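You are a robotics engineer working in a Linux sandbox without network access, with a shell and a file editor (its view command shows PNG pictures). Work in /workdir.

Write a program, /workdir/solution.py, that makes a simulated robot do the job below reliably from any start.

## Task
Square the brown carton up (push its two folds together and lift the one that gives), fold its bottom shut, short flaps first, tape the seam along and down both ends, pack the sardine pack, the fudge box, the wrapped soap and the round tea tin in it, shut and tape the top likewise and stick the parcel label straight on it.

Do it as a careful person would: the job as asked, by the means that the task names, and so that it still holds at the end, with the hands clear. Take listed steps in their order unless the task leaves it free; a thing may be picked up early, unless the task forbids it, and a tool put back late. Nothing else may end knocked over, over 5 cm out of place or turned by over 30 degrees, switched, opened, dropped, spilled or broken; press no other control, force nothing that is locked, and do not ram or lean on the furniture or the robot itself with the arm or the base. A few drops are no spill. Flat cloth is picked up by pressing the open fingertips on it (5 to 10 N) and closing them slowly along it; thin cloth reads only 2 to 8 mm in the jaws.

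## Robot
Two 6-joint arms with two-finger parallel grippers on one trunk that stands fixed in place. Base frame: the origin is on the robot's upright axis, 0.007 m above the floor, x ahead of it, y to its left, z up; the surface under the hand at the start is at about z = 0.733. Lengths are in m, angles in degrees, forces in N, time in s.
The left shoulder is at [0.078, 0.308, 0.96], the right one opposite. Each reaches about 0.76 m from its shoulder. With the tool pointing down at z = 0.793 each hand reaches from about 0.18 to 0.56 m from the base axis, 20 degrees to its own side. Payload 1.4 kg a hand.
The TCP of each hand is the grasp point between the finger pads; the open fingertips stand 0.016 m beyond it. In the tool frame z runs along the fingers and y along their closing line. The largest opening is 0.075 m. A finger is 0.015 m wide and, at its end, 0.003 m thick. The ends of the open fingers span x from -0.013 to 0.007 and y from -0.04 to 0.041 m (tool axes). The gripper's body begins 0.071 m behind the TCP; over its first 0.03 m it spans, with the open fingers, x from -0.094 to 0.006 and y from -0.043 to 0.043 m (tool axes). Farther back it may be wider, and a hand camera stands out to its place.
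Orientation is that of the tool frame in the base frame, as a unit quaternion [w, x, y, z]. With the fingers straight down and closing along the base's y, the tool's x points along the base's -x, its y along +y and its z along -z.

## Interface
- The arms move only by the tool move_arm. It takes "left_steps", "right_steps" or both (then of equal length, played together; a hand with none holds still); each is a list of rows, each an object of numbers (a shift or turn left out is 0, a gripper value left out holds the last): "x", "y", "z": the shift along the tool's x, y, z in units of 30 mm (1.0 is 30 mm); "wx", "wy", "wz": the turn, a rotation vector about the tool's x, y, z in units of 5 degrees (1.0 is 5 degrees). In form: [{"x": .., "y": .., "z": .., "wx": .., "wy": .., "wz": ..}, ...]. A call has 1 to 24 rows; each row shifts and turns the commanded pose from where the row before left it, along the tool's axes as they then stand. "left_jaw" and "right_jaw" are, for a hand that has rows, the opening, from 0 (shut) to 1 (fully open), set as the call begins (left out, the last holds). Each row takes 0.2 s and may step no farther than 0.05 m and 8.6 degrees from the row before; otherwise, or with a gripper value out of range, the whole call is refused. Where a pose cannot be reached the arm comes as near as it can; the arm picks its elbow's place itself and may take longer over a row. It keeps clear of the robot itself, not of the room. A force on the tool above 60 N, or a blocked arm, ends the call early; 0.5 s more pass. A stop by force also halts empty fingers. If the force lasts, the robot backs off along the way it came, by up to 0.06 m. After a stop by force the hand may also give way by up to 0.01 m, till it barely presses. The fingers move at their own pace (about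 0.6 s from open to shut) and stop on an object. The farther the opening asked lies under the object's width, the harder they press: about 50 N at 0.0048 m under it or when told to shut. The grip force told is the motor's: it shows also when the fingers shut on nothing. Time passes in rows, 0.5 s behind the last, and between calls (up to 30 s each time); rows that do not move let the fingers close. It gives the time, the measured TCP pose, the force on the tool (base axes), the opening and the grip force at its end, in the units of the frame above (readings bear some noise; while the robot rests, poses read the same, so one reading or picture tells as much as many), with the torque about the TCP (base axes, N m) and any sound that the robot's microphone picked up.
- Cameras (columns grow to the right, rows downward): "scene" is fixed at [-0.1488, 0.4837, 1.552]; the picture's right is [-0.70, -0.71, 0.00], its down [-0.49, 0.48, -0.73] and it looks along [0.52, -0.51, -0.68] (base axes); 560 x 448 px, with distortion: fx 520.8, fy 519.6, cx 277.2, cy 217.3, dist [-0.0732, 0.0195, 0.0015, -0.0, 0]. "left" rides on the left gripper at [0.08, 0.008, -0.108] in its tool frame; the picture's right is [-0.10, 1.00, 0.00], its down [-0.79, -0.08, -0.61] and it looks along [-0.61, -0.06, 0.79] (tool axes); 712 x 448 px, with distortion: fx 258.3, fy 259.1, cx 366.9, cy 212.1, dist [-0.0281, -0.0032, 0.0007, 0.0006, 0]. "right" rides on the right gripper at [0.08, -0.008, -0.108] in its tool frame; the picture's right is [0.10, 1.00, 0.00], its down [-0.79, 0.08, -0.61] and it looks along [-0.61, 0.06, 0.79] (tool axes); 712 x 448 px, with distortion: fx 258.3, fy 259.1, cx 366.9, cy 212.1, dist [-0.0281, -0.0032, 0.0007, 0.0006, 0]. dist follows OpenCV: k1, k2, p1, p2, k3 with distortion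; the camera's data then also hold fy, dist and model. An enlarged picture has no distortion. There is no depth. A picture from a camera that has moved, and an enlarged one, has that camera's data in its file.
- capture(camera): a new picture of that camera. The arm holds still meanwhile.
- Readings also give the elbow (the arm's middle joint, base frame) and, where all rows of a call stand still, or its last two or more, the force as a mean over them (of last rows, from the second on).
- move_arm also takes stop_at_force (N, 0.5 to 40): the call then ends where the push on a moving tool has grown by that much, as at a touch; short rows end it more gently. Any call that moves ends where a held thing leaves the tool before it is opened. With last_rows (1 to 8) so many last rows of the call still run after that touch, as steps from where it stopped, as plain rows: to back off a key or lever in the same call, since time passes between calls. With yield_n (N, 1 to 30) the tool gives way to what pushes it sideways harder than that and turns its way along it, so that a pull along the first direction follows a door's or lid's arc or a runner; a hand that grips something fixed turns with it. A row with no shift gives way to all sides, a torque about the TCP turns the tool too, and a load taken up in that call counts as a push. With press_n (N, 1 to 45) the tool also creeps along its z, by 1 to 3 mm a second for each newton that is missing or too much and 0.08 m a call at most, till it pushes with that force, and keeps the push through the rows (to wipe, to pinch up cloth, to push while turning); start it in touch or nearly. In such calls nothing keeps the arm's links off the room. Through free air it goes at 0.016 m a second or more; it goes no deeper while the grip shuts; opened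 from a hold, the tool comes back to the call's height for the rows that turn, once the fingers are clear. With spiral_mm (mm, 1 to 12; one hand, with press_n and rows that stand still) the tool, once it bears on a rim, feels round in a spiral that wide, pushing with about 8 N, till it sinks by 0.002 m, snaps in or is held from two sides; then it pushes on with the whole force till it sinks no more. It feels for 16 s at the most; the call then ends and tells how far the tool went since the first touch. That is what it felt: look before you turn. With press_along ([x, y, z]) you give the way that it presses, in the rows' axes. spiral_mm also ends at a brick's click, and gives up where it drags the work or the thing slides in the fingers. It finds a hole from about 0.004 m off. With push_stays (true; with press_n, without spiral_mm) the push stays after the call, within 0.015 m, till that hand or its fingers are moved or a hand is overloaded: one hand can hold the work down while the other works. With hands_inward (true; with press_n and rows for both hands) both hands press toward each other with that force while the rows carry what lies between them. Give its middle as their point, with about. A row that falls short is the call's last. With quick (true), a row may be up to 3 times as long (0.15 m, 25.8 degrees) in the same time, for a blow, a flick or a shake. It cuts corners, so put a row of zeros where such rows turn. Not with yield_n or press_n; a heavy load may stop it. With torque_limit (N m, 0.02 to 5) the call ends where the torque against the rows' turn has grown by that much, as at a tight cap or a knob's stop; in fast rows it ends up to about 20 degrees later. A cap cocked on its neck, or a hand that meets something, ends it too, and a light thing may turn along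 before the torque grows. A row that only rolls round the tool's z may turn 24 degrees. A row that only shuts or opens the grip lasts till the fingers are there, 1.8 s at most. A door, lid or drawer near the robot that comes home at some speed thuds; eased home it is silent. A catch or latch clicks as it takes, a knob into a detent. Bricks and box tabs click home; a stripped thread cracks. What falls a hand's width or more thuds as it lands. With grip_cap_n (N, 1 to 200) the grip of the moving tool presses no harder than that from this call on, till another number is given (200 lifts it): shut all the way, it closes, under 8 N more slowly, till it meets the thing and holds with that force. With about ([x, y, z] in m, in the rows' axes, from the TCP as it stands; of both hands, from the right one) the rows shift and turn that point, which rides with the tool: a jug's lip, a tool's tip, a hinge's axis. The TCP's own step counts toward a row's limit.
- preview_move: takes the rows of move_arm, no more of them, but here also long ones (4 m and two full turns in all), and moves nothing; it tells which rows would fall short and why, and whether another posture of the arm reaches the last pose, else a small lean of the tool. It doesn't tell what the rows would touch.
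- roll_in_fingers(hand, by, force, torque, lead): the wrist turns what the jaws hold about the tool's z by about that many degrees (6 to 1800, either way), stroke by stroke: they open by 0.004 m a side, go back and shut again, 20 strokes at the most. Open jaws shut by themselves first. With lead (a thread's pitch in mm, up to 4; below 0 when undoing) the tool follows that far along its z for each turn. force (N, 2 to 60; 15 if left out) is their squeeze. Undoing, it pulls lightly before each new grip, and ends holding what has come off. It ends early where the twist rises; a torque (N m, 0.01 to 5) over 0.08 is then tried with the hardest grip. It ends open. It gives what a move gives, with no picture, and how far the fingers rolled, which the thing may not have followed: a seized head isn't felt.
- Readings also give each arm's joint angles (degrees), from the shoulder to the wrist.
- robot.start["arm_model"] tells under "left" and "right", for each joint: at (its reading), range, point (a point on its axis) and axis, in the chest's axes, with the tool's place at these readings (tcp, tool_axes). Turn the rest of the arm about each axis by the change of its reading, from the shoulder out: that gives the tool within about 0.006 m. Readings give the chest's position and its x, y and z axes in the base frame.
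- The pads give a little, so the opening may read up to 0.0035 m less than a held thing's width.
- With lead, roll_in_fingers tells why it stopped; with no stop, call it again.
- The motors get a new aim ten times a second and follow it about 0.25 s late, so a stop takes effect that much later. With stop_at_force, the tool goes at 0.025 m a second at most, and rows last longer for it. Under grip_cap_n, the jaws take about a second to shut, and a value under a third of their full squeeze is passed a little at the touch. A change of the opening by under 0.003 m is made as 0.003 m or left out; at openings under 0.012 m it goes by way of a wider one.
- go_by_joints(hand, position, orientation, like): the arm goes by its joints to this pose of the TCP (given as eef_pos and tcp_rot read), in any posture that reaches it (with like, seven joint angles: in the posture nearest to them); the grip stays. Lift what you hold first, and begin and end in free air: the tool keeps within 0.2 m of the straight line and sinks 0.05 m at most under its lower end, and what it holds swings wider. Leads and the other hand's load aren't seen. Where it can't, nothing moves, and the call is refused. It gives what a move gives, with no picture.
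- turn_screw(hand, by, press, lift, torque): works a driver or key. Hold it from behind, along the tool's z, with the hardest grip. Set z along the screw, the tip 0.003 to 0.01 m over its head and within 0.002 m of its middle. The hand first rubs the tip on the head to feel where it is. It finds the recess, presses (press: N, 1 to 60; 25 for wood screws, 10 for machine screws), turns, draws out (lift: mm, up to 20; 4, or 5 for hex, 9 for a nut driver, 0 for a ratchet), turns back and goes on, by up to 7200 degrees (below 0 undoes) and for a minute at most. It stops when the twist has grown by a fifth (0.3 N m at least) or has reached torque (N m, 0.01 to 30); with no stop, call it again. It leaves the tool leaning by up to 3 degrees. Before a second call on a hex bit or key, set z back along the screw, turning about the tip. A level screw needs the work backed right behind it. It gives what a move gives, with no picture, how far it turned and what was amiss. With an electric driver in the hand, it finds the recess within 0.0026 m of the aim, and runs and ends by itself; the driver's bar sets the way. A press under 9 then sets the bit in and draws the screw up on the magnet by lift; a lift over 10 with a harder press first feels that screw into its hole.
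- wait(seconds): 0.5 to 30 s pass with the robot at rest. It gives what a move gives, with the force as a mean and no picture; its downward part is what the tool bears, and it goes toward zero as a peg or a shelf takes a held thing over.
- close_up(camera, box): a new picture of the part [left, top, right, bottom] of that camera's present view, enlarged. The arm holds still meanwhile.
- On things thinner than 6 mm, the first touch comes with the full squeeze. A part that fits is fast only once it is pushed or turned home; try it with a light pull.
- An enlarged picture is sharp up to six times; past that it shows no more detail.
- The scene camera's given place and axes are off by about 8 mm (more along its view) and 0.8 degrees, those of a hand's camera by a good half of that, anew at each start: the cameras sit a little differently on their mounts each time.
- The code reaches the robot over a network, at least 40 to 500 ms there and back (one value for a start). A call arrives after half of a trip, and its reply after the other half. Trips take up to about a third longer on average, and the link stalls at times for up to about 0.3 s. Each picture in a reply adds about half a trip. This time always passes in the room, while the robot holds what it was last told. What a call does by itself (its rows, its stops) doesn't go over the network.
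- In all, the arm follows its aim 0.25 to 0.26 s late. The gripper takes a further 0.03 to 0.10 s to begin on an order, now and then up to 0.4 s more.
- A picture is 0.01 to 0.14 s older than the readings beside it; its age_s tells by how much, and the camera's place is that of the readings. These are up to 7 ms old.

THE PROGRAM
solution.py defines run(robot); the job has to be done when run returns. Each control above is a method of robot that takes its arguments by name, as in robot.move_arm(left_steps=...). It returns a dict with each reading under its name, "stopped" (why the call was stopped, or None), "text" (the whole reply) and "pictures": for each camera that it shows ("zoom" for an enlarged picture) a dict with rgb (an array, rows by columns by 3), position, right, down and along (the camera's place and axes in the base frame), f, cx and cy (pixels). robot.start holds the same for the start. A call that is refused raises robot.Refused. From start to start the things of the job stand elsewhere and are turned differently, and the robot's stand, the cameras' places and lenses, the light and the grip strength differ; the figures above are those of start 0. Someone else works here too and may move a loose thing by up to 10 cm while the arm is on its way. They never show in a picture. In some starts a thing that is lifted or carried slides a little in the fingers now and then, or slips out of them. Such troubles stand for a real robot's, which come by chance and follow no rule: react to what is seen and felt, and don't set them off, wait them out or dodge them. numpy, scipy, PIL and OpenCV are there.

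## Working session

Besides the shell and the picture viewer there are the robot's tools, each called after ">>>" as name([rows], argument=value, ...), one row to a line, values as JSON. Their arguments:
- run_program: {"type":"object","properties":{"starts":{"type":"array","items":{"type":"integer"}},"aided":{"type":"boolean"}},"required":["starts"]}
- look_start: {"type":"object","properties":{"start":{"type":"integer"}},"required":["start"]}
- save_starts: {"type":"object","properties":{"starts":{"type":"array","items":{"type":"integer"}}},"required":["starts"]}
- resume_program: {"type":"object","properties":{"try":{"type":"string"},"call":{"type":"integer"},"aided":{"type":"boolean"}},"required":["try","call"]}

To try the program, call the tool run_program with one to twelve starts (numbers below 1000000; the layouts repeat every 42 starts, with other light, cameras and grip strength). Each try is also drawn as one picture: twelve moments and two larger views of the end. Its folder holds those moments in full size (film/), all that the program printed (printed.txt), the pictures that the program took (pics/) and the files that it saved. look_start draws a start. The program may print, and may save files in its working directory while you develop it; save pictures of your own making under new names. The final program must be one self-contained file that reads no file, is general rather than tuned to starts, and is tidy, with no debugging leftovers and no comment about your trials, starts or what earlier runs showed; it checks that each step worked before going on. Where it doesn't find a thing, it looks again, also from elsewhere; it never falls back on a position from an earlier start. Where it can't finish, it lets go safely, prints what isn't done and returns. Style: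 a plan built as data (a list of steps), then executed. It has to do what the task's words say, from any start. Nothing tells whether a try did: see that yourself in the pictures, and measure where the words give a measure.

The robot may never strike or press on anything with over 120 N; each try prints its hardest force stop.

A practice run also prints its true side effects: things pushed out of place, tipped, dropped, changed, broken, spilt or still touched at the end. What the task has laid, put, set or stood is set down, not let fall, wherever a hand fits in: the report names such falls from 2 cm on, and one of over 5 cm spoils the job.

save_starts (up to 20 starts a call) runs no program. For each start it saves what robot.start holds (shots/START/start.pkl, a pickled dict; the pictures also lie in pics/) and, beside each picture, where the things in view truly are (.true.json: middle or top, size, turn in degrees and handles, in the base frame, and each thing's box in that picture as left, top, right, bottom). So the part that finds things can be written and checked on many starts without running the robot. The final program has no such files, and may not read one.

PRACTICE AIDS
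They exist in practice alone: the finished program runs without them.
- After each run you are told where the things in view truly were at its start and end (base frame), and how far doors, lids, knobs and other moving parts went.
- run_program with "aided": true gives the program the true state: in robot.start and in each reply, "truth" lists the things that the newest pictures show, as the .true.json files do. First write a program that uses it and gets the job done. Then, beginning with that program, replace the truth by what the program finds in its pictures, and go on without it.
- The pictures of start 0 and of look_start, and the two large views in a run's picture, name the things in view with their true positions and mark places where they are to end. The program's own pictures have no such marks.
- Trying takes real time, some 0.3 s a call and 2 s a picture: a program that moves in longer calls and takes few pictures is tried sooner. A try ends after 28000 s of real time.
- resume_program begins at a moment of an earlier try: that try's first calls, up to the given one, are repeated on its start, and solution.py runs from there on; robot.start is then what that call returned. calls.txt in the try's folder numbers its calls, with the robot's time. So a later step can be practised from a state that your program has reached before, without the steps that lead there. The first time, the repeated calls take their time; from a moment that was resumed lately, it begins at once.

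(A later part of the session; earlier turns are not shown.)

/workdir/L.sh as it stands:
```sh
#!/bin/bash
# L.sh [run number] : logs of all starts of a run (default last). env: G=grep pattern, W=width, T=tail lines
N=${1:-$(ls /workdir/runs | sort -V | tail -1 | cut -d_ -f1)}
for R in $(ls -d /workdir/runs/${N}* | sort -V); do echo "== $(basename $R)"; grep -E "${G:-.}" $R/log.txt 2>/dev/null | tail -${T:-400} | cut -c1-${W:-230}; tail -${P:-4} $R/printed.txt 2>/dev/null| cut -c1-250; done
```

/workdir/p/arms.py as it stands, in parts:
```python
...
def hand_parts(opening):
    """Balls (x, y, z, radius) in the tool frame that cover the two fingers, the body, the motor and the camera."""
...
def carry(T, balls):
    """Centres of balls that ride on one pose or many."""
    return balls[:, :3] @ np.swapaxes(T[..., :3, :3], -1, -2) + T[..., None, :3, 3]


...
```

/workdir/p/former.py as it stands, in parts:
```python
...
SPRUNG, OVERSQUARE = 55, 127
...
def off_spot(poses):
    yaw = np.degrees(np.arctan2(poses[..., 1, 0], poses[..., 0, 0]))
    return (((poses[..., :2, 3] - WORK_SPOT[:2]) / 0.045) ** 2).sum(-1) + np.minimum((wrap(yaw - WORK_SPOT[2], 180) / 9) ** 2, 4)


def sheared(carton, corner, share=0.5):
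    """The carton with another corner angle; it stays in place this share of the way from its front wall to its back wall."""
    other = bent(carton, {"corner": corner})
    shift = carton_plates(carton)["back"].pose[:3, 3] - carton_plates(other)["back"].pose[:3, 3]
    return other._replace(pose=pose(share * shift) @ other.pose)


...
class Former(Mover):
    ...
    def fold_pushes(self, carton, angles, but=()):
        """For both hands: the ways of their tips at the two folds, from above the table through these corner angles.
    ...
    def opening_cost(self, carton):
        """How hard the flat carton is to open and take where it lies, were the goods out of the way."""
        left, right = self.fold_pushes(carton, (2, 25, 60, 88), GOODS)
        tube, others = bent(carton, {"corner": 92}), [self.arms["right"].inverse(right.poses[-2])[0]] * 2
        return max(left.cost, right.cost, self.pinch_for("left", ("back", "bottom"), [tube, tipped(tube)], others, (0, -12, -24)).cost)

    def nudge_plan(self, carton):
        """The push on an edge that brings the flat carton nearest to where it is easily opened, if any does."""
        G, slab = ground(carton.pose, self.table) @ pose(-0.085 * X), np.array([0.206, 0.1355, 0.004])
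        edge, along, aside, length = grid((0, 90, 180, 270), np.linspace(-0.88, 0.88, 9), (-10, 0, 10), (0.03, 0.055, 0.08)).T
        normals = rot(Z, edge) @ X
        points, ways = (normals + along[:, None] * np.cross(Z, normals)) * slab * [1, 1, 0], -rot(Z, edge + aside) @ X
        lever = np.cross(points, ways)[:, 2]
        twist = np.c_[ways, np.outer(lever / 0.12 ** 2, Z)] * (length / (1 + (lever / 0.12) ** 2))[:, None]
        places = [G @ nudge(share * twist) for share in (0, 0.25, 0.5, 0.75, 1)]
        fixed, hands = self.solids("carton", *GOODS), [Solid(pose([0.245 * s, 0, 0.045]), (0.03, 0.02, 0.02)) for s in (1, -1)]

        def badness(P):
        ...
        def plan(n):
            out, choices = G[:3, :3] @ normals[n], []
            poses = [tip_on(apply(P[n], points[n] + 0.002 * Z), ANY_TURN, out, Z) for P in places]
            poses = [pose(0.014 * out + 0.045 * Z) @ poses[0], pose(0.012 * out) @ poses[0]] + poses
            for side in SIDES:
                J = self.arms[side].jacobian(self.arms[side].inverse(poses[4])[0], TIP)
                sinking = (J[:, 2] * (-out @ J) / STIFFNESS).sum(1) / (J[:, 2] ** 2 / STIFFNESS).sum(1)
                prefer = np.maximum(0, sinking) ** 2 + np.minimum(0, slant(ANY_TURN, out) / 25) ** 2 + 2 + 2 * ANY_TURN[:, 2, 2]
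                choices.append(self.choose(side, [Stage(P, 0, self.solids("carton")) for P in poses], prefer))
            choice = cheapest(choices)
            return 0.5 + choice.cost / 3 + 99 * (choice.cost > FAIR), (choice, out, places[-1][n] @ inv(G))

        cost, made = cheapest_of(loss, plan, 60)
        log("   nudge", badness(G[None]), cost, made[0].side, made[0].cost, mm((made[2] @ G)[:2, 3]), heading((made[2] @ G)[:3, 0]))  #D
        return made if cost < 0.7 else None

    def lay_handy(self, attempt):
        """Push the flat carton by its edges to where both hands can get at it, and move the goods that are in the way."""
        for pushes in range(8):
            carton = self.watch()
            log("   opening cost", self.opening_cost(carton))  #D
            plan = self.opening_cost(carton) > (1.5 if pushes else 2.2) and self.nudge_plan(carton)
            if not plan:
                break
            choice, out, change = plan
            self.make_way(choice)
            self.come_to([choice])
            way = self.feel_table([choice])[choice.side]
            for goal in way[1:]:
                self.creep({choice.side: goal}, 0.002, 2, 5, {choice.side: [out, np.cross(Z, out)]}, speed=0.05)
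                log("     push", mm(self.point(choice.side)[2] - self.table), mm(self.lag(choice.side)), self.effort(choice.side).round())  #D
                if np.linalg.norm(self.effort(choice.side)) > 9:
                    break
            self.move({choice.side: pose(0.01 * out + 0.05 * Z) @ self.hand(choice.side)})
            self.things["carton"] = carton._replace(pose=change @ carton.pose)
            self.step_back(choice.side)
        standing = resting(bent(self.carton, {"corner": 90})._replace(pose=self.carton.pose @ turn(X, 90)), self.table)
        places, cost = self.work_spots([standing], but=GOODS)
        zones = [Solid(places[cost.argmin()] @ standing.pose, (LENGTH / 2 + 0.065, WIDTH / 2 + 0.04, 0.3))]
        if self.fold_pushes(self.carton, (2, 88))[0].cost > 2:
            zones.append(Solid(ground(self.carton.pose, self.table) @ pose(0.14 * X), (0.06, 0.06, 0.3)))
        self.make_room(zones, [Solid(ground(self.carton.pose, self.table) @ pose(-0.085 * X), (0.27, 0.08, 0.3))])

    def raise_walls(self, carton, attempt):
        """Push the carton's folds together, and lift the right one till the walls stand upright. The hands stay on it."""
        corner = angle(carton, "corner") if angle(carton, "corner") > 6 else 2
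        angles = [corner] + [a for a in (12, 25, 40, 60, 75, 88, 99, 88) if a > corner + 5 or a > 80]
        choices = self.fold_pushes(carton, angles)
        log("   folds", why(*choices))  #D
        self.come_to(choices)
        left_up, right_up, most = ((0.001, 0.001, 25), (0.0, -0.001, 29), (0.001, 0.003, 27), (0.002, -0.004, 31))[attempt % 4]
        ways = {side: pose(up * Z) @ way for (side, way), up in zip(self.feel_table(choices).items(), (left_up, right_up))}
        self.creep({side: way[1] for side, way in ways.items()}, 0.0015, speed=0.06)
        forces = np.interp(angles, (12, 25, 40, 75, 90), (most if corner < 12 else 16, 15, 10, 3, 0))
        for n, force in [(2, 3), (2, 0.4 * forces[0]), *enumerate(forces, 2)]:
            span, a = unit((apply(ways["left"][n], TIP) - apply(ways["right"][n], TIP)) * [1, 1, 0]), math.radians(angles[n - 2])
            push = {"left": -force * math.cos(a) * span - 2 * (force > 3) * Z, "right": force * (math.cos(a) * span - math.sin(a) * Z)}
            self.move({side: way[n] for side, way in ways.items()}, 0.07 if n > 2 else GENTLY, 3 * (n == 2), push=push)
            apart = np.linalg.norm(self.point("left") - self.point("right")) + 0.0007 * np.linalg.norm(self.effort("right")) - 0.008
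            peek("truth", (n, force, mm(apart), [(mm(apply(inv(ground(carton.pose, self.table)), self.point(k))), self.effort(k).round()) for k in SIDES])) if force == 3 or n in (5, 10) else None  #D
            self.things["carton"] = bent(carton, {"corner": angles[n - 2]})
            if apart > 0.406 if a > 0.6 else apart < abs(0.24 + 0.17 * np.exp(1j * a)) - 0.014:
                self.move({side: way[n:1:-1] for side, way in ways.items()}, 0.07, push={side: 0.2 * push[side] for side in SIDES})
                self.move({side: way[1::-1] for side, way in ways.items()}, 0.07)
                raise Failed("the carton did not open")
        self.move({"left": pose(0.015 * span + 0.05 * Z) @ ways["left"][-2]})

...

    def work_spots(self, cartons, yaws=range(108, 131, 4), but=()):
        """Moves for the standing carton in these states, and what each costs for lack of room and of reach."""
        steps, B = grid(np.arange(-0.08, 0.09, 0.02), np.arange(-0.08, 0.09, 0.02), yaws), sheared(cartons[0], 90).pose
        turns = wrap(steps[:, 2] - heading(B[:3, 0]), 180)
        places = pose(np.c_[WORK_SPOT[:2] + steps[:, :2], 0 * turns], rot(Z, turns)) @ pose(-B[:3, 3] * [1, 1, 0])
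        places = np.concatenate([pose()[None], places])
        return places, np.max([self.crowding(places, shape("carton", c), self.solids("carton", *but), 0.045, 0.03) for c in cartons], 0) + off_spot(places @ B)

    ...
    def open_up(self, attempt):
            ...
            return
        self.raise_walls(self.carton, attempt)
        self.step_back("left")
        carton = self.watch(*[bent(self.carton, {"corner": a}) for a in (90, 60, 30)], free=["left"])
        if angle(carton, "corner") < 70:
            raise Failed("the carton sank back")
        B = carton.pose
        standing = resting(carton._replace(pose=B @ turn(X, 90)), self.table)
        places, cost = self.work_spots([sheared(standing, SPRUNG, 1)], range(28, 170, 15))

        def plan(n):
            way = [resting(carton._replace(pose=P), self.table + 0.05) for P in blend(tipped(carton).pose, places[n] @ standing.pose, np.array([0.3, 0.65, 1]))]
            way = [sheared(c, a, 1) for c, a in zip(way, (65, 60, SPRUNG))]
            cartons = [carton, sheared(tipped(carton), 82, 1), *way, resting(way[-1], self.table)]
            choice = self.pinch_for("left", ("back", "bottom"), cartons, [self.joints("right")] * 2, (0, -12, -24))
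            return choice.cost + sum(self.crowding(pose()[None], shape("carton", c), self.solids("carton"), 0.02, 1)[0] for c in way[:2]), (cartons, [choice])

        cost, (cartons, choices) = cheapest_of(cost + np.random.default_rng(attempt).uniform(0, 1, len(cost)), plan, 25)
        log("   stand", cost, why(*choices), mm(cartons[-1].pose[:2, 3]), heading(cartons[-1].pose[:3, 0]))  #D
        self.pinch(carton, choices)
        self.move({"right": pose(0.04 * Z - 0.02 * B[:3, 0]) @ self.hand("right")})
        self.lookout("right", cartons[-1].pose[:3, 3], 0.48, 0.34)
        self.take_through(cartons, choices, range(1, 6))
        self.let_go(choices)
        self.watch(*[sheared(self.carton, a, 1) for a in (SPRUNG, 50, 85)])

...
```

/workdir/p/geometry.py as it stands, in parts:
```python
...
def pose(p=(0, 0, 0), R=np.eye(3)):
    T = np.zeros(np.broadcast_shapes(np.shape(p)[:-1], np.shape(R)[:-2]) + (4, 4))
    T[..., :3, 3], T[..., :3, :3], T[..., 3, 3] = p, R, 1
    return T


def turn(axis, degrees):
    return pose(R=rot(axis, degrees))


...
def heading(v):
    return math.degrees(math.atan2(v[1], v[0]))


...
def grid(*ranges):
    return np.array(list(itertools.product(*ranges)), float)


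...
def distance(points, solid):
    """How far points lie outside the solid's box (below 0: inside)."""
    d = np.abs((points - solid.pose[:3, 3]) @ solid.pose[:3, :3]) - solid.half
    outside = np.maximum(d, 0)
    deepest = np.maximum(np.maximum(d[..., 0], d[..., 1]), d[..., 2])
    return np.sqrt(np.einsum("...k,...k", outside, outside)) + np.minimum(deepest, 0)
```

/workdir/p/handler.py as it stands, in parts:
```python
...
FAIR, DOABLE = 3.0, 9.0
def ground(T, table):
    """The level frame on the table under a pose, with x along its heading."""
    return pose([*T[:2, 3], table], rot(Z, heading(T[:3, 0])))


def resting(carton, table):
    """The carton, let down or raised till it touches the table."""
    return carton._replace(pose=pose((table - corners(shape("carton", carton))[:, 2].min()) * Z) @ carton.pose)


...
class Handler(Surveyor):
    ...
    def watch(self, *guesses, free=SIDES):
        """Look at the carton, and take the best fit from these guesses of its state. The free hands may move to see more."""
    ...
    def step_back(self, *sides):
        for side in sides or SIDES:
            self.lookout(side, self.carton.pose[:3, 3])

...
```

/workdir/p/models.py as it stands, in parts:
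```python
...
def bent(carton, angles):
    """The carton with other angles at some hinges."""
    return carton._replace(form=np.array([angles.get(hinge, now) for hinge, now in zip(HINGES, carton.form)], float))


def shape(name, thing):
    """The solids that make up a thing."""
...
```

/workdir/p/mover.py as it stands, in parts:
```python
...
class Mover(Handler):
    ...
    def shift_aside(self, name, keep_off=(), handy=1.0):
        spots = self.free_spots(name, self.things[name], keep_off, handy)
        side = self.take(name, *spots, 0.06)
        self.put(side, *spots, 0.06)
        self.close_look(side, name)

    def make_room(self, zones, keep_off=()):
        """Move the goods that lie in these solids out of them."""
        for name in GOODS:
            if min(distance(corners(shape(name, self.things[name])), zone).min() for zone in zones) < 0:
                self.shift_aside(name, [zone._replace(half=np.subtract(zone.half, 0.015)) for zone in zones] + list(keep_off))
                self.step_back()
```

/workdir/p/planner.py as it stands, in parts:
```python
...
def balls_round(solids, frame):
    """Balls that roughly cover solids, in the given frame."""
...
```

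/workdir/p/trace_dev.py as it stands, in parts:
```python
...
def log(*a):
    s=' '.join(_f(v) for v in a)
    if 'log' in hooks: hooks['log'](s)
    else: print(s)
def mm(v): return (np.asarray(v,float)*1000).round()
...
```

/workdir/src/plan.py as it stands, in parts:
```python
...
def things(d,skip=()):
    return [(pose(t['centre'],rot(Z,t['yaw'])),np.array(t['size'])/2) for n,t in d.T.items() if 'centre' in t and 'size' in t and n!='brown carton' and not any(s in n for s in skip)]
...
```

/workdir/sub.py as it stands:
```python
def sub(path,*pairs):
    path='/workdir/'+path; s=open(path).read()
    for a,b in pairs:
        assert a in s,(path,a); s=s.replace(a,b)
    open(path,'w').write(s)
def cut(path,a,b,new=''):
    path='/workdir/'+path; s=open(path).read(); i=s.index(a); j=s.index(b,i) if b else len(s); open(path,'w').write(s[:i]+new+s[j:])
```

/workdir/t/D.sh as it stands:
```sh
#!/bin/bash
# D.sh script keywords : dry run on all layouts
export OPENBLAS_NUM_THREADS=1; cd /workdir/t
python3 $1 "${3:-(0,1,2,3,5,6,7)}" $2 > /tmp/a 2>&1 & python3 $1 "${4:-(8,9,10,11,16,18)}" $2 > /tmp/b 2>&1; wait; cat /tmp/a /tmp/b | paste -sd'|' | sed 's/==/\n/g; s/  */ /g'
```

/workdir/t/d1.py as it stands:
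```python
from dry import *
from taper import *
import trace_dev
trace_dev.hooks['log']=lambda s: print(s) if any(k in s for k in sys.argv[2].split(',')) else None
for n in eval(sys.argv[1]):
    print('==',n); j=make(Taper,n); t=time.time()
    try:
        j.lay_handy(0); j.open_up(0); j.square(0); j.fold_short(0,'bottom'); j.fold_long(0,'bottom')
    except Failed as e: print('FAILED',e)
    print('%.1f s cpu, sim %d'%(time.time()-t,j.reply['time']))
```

```bash
cd /workdir; python3 - <<'E'
from sub import *
sub('p/former.py',
('def nudge_plan(self, carton):','def nudge_plan(self, carton, trouble):'),('(0.03, 0.055, 0.08)).T','(0.03, 0.06, 0.095)).T'),('np.linspace(-0.88, 0.88, 9), (-10, 0, 10)','np.linspace(-0.88, 0.88, 7), (-11, 0, 11)'),
('''            return 0.5 + choice.cost / 3 + 99 * (choice.cost > FAIR), (choice, out, places[-1][n] @ inv(G))
''','''            after = carton._replace(pose=places[-1][n] @ inv(G) @ carton.pose)
            return (choice.cost + min(self.opening_cost(after), 6)) / 3 if choice.cost < FAIR else 99, (choice, out, after)
'''),('mm((made[2] @ G)[:2, 3]), heading((made[2] @ G)[:3, 0])','mm(made[2].pose[:2, 3]), heading(made[2].pose[:3, 0])'),
('return made if cost < 0.7 else None','return made if cost < min(trouble, 6) / 3 + 0.5 * (trouble > FAIR) else None'),
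('''        for pushes in range(8):
            carton = self.watch()
            log("   opening cost", self.opening_cost(carton))  #D
            plan = self.opening_cost(carton) > (1.5 if pushes else 2.2) and self.nudge_plan(carton)
''','''        standing = resting(bent(self.carton, {"corner": 90})._replace(pose=self.carton.pose @ turn(X, 90)), self.table)
        places, cost = self.work_spots([standing], but=GOODS)
        work = Solid(places[cost.argmin()] @ standing.pose, (LENGTH / 2 + 0.065, WIDTH / 2 + 0.04, 0.3))
        self.make_room(work, Solid(ground(self.carton.pose, self.table) @ pose(-0.085 * X), (0.3, 0.1, 0.3)))
        for pushes in range(9):
            trouble = self.opening_cost(self.watch())
            log("   opening cost", trouble)  #D
            plan = pushes < 8 and trouble > (1.8 if pushes else 2.5) and self.nudge_plan(self.carton, trouble)
'''),('choice, out, change = plan','choice, out, after = plan'),('carton._replace(pose=change @ carton.pose)','after'),
('''places, cost = self.work_spots([sheared(standing, SPRUNG, 1)], range(28, 170, 15))''','''places, cost = self.work_spots([sheared(standing, SPRUNG, 1)], range(58, 150, 15), 0.04)'''),
('yaws=range(108, 131, 4), but=()):','yaws=range(108, 131, 4), step=0.02, but=()):'),
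('grid(np.arange(-0.08, 0.09, 0.02), np.arange(-0.08, 0.09, 0.02), yaws)','grid(np.arange(-4, 5) * step, np.arange(-4, 5) * step, yaws)'),
('+ off_spot(places @ B)','+ off_spot(places @ B) * (0.02 / step) ** 2'),('uniform(0, 1, len(cost)), plan, 25)','uniform(0, 0.7, len(cost)), plan, 60)'))
cut('p/former.py','''            self.step_back(choice.side)
        standing =''','    def raise_walls','''            self.step_back(choice.side)
        G, hand = ground(self.carton.pose, self.table), np.vstack(hand_parts(0))
        low = carry(inv(G) @ self.fold_pushes(self.carton, (2, 88), GOODS)[0].poses[1], hand)
        low = low[low[:, 2] - hand[:, 3] < 0.06]
        if self.fold_pushes(self.carton, (2, 88))[0].cost > 2:
            self.make_room(Solid(G @ pose((low.min(0) + low.max(0)) / 2), np.ptp(low, axis=0) / 2 + [0.04, 0.04, 0.3]), work)

''')
cut('p/mover.py','    def make_room',None,'''    def make_room(self, zone, *keep_off):
        """Move the goods that reach into a solid out of it."""
        for name in GOODS:
            balls = balls_round(shape(name, self.things[name]), pose())
            if (distance(balls[:, :3], zone) < balls[:, 3]).any():
                self.shift_aside(name, [solid._replace(half=np.subtract(solid.half, 0.02)) for solid in (zone, *keep_off)])
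                self.step_back()
''')
E
t/D.sh d1.py FAIL,stand,true,route,nudge,opening,pick,folds | sed 's/opening cost/oc/g' | cut -c1-700
```

```text
 0| pick fudge box ((l 0.1))| pick tea tin ((l 0))| oc 1.12| folds ((l 1.7) (r 0.6))| stand 2.56 ((l 1.9)) [361 -185] 118| true (front right) ((l 0.9) (r 0.2)) [390 -195] 116|5.5 s cpu, sim 239|
 1| pick wrapped soap ((r 0.2))| pick tea tin ((l 0))| oc 1.66| folds ((l 2) (r 0.8))| stand 1.81 ((l 1.2)) [361 -145] 118| true (back right) ((l 0.8) (r 0.3)) [410 -195] 116|5.4 s cpu, sim 269|
 2| pick fudge box ((r 0.1))| pick wrapped soap ((l 0.9))| oc 1.78| folds ((l 0) (r 1.8))| stand 1.78 ((l 1.5)) [361 -145] 118| true (back right) ((l 0.8) (r 0.3)) [390 -215] 116|5.0 s cpu, sim 251|
 3| pick fudge box ((r 0.1))| pick wrapped soap ((l 0.1))| oc 9.23| nudge [4.85] -1.45 right 0.0405 [332 -196] 84.6| oc 1.81| nudge [2.48] 0.0887 right 0.0378 [341 -168] 84.6| oc 1.33| pick sardine pack ((l 0))| pick fudge box ((right 3.74 margin 51 lack [0 0] q [49 37 -0 37 -18 46]))| folds ((l 0.1) (r 0.3))| stand 1.73 ((l 1.5)) [361 -145] 118| true (front right) ((l 0.7) (r 0.3)) [370 -195] 116|9.9 s cpu, sim 356|
 5| pick fudge box ((l 0))| oc 2.3| pick wrapped soap ((l 1.3))| pick tea tin ((r 0.5))| folds ((l 2.3) (r 0.6))| stand 5.12 ((l 1.8)) [457 -156] 148| true (back front) ((l 2.3) (r 1.1)) [450 -215] 116|7.9 s cpu, sim 287|
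 6| pick wrapped soap ((l 0.3))| oc 0.921| folds ((l 1) (r 0.6))| stand 1.43 ((l 1.2)) [361 -145] 118| true (back right) ((l 0.8) (r 0.3)) [410 -195] 116|4.7 s cpu, sim 224|
 7| pick fudge box ((r 0.1))| pick wrapped soap ((left 2.64 margin 67 lack [0 0] q [-34 34 9 21 -17 50]))| pick tea tin ((r 0.1))| oc 5.46| nudge [8.97] -6.4 right 0.602 [454 -244] 95.4| oc 1.24| folds ((l 0.9) (r 1.2))| stand 4.41 ((l 1)) [377 -156] 148| true (back front) ((l 0.8) (r 0.9)) [430 -215] 120|10.1 s cpu, sim 317|
 8| pick tea tin ((r 0.3))| oc 1.97| pick fudge box ((l 0.1))| folds ((l 0.4) (r 1.6))| stand 2.98 ((l 2.3)) [361 -185] 118| true (front right) ((l 0.7) (r 0.3)) [390 -175] 120|7.3 s cpu, sim 253|
 9| oc 0.873| folds ((l 1.1) (r 0.1))| stand 7.29 ((left 6.76 margin 2 lack [0 0.8 0.9 1 1 1 1 0] q [-54 5 83 -75 -16 72])) [401 -105] 118| true (back right) ((l 0.8) (r 0.3)) [410 -195] 116|6.1 s cpu, sim 200|
 10| pick tea tin ((l 0))| oc 38.7| nudge [9.44] -5.16 right 1.22 [470 -110] 102| oc 1.58| folds ((l 1.9) (r 1.6))| stand 2.95 ((l 1.3)) [361 -145] 118| true (back right) ((l 0.8) (r 0.3)) [410 -195] 116|7.5 s cpu, sim 252|
 11| oc 1.76| folds ((l 1.2) (r 1.8))| stand 2.56 ((l 1.9)) [441 -105] 118| true (front right) ((l 0.8) (r 0.2)) [430 -175] 112|5.4 s cpu, sim 194|
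 16| oc 2.72| nudge [2.13] -1.33 right 1.14 [438 -154] 80.9| oc 0.354| folds ((l 1.5) (r 0.3))| stand 2.89 ((l 2)) [441 -105] 118| true (front right) ((l 1.1) (r 0.3)) [410 -195] 116|7.1 s cpu, sim 227|
 18| oc 11| nudge [12.6] -8.29 right 0.542 [347 -187] 97.8| oc 2.8| nudge [2.88] -0.649 right 2.11 [404 -173] 84.2| oc 2.36| nudge [0.437] 0.895 right 0.0444 [406 -147] 88.5| pick fudge box ((l 0))| pick tea tin ((l 0))| folds ((l 2.4) (r 0.9))| stand 2.22 ((l 1.3)) [348 -149] 133| true (back front) ((l 0.8) (r 1.4)) [390 -195] 120|8.7 s cpu, sim 267
```

```bash
cd /workdir && ls && wc -l p/*.py && cat solution.py && cat p/harness.py p/trace_dev.py && cat l.sh
```

```text
L.sh
dry.py
l.sh
ov.py
p
pic.py
pics
runs
shots
solution.py
src
start0
sub.py
t
tile.py
top.py
v
   120 p/arms.py
   152 p/closer.py
   300 p/former.py
   118 p/geometry.py
   165 p/handler.py
    72 p/harness.py
   113 p/models.py
   122 p/mover.py
   190 p/planner.py
   205 p/rig.py
   250 p/sight.py
   134 p/survey.py
    40 p/taper.py
    19 p/trace_dev.py
  2000 total
import os; os.environ['OPENBLAS_NUM_THREADS']='1'
import sys; sys.path.insert(0,'/workdir/p')
from taper import *
import harness
PLAN=[('calibrate',2),('open_up',1),('square',2),('fold_short',1,'bottom'),('fold_long',1,'bottom')]
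def run(robot):
    j,i=harness.begin(Taper,robot)
    for k,(name,tries,*a) in enumerate(PLAN):
        if k<i: continue
        for attempt in range(tries):
            try: getattr(j,name)(attempt,*a); harness.checkpoint(j,k+1,name); break
            except Failed as e:
                log('FAILED',name,e)
                if attempt==tries-1: return
                j.back_off()
"""development harness: logging, truth comparison, overlays, checkpoints for resume"""
import os,glob,pickle,time,json,traceback
import trace_dev
from models import *
from PIL import Image
TRUE={'tape gun':'blue tape gun','tea tin':'round tea tin','feeder':'parcel label','label':'parcel label','leaflet':'carton leaflet'}
class H: n=0; T={}; job=None; t0=time.time(); c0=time.process_time(); k=0; pics=True; shots=[]
def write(s):
    with open('log.txt','a') as f: print(H.n,s,file=f)
def note(r):
    for t in r.get('truth',[]): H.T[t['name'].replace('brown carton ','')]=dict(t,n=H.n)
def on_call(rig,name,r):
    H.n+=1; note(r)
    ex=[l[:150] for l in r['text'].split('\n') if l and not l.startswith(('time','stops so far','stopped in','left_','right_','chest','taken','heard')) and 'joints allow' not in l and 'times; it has' not in l]
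    if (ex and name!='close_up') or r['stopped']: log('  call',name,r['stopped'],ex)
    for k,p in r.get('pictures',{}).items():
        with open(f'shot{H.n:03d}.pkl','wb') as f: pickle.dump(dict(pic=p,last={a:b for a,b in (r if 'left_eef_pos' in r else rig.reply).items() if a!='pictures'},T=H.T,trim=rig.trim),f)
def true_carton(T=None):
    T=T or H.T; ws=[(T[w+' wall']['n'],T[w+' wall']['now'] if w!='back' else 180-T[w+' wall']['now']) for w in ('left','right','back') if w+' wall' in T]
    if not ws: return None
    form=np.array([max(ws)[1]]+[T.get(f'{w} {e} flap',{'now':0})['now'] for w,e in HINGES[1:]]); A=[];B=[];n=[]
    for k,s in carton_plates(Thing(pose(),form)).items():
        name='brown carton' if k=='front' else k+' wall' if isinstance(k,str) else f'{k[0]} {k[1]} flap'
        if name in T: A.append(s.pose[:3,3]);B.append(T[name]['centre']);n.append(T[name]['n'])
    m=np.array(n)>=sorted(n)[-3]; A=np.array(A)[m];B=np.array(B)[m]
    R=Rotation.align_vectors(B-B.mean(0),A-A.mean(0))[0].as_matrix()
    return Thing(pose(B.mean(0)-R@A.mean(0),R),form)
def true_thing(name):
    if name=='carton': return true_carton()
    t=H.T.get(TRUE.get(name,name))
    if t is None or name=='leaflet': return None
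    T=pose(t['centre'],rot(Z,t['yaw']+90*(name in('feeder','label'))))
    return Thing(T@pose([.1405,-.0495,0]) if name=='tape gun' else T,[t['size'][0]/2/GOODS[name][1][0]] if name in GOODS else [])
def say_carton(c): B=c.pose; return (mm(B[:3,3]-[0,0,H.job.table]),'yaw',round(heading(B[:3,0])),'roll',round(math.degrees(math.atan2(B[2,1],B[2,2]))),'pitch',round(math.degrees(math.asin(B[2,0]))),'c',round(c.form[0]),'top',np.round(c.form[1:5]),'bot',np.round(c.form[5:]))
def truth(tag='',name='carton'):
    t=true_thing(name)
    if t is None: return log('   ',tag) if tag else None
    log('   ',tag,'TRUE',*(say_carton(t) if name=='carton' else (name,mm(t.pose[:3,3]-[0,0,H.job.table]),round(heading(t.pose[:3,0])),'tilt',H.T[TRUE.get(name,name)].get('tilt'))))
def draw(view,eye,solids):
    img=view.rgb.copy(); img[view.clear<0.5]=img[view.clear<0.5]*[1,1,0.8]+[0,0,35]
    P,o,w,inner=outline(view,eye,solids,TRUNK[:1],0.008)
    for (u,v),i in zip(view.project(P,eye),inner): cv2.circle(img,(int(u*16),int(v*16)),12,(255,255,0) if i else (0,255,0),-1,cv2.LINE_AA,4)
    return img,len(P)
def on_fit(name,views,eyes,solids,score):
    if not H.pics: return
    I=[draw(v,e,solids) for v,e in zip(views,eyes)]
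    if len(I)>3: I=sorted(I,key=lambda i:-i[1])[:3]
    h=max(i[0].shape[0] for i in I); img=np.hstack([np.pad(i[0],((0,h-i[0].shape[0]),(0,0),(0,0))) for i in I]); H.k+=1
    cv2.putText(img,f'{H.n} {name} {score:.2f}',(5,25),0,0.8,(255,255,255),2); Image.fromarray(img).save(f'o{H.n:03d}_{H.k:03d}_{name.replace(" ","")}.jpg',quality=90)
def on_seen(job,name,views,seen):
    on_fit(name,views,seen.fit.eyes,shape(name,seen.thing),seen.score); t=true_thing(name); s=seen.thing; e=()
    if t is not None:
        dy=wrap(heading(s.pose[:3,0])-heading(t.pose[:3,0]),180 if name in GOODS else 360)*(name!='tea tin')
        e=('ERR',mm(s.pose[:3,3]-t.pose[:3,3]),round(dy,1),np.round(np.array(s.form)-t.form,2 if name in GOODS else 0))
    log('  seen',name,'%.2f/%.2f'%(seen.score,seen.fit.match),seen.fit.count,*(say_carton(s) if name=='carton' else (mm(s.pose[:3,3]-[0,0,job.table]),round(heading(s.pose[:3,0])))),*e)
def key(r): return np.r_[r['time'],r['left_joint angles'],r['right_joint angles']]
def checkpoint(job,index,label=''):
    d={k:v for k,v in job.__dict__.items() if k!='robot'}; d['reply']={k:v for k,v in job.reply.items() if k!='pictures'}
    with open(f'ck{H.n:04d}.pkl','wb') as f: pickle.dump(key(job.reply),f); pickle.dump((d,index,H.n,H.T),f)
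    log('STEP',index,label,'| sim',round(job.reply['time']),'wall',round(time.time()-H.t0),'cpu',round(time.process_time()-H.c0))
def restore(job):
    H.job=job; trace_dev.hooks.update(log=write,call=on_call,fit=on_fit,seen=on_seen,truth=truth,checkpoint=checkpoint); r=job.robot.start; index=0; name=''
    if r['time']>0:
        fs=sorted(glob.glob('/workdir/runs/*_'+os.getcwd().split('_')[-1]+'/ck????.pkl'))[::-1]
        e=[np.abs(pickle.load(open(f,'rb'))-key(r)).sum() for f in fs]; name=fs[int(np.argmin(e))],min(e)
        with open(name[0],'rb') as f: pickle.load(f); d,index,H.n,H.T=pickle.load(f)
        job.__dict__.update(d)
    note(r); log('begin',time.strftime('%X'),name); return index
def begin(cls,robot):
    if robot.start['time']>0: job=cls.__new__(cls); job.robot=robot
    else: job=cls(robot)
    return job,restore(job)
"""development-only tracing (lines that use it end in #D and are stripped by build.py)"""
import numpy as np
np.set_printoptions(precision=3, suppress=True, linewidth=200)
hooks={}
def _f(a):
    if isinstance(a,(float,np.floating)): return '%.3g'%a
    if isinstance(a,np.ndarray): return '['+' '.join('%.3g'%round(float(v),3) for v in a.ravel())+']'
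    if isinstance(a,(list,tuple)): return '('+' '.join(_f(v) for v in a)+')'
    if isinstance(a,dict): return ' '.join(f'{k}:{_f(v)}' for k,v in a.items())
    return str(a)
def log(*a):
    s=' '.join(_f(v) for v in a)
    if 'log' in hooks: hooks['log'](s)
    else: print(s)
def mm(v): return (np.asarray(v,float)*1000).round()
def peek(what,*a,**k):
    if what in hooks: return hooks[what](*a,**k)
WHYS={}
def why(*cs,over=2.5): return [WHYS.get(c.cost) if c.cost>over else (c.side[0],round(c.cost,1)) for c in cs if c]
#!/bin/bash
W=${W:-200} /workdir/L.sh $1 | sed 's/ top \[-*0 -*0 -*0 -*0\]//; s/ bot \[-*0 -*0 -*0 -*0\]//; s/ pitch -*0//; s/-0\b\([^.]\)/0\1/g; s/   */ /g'
```

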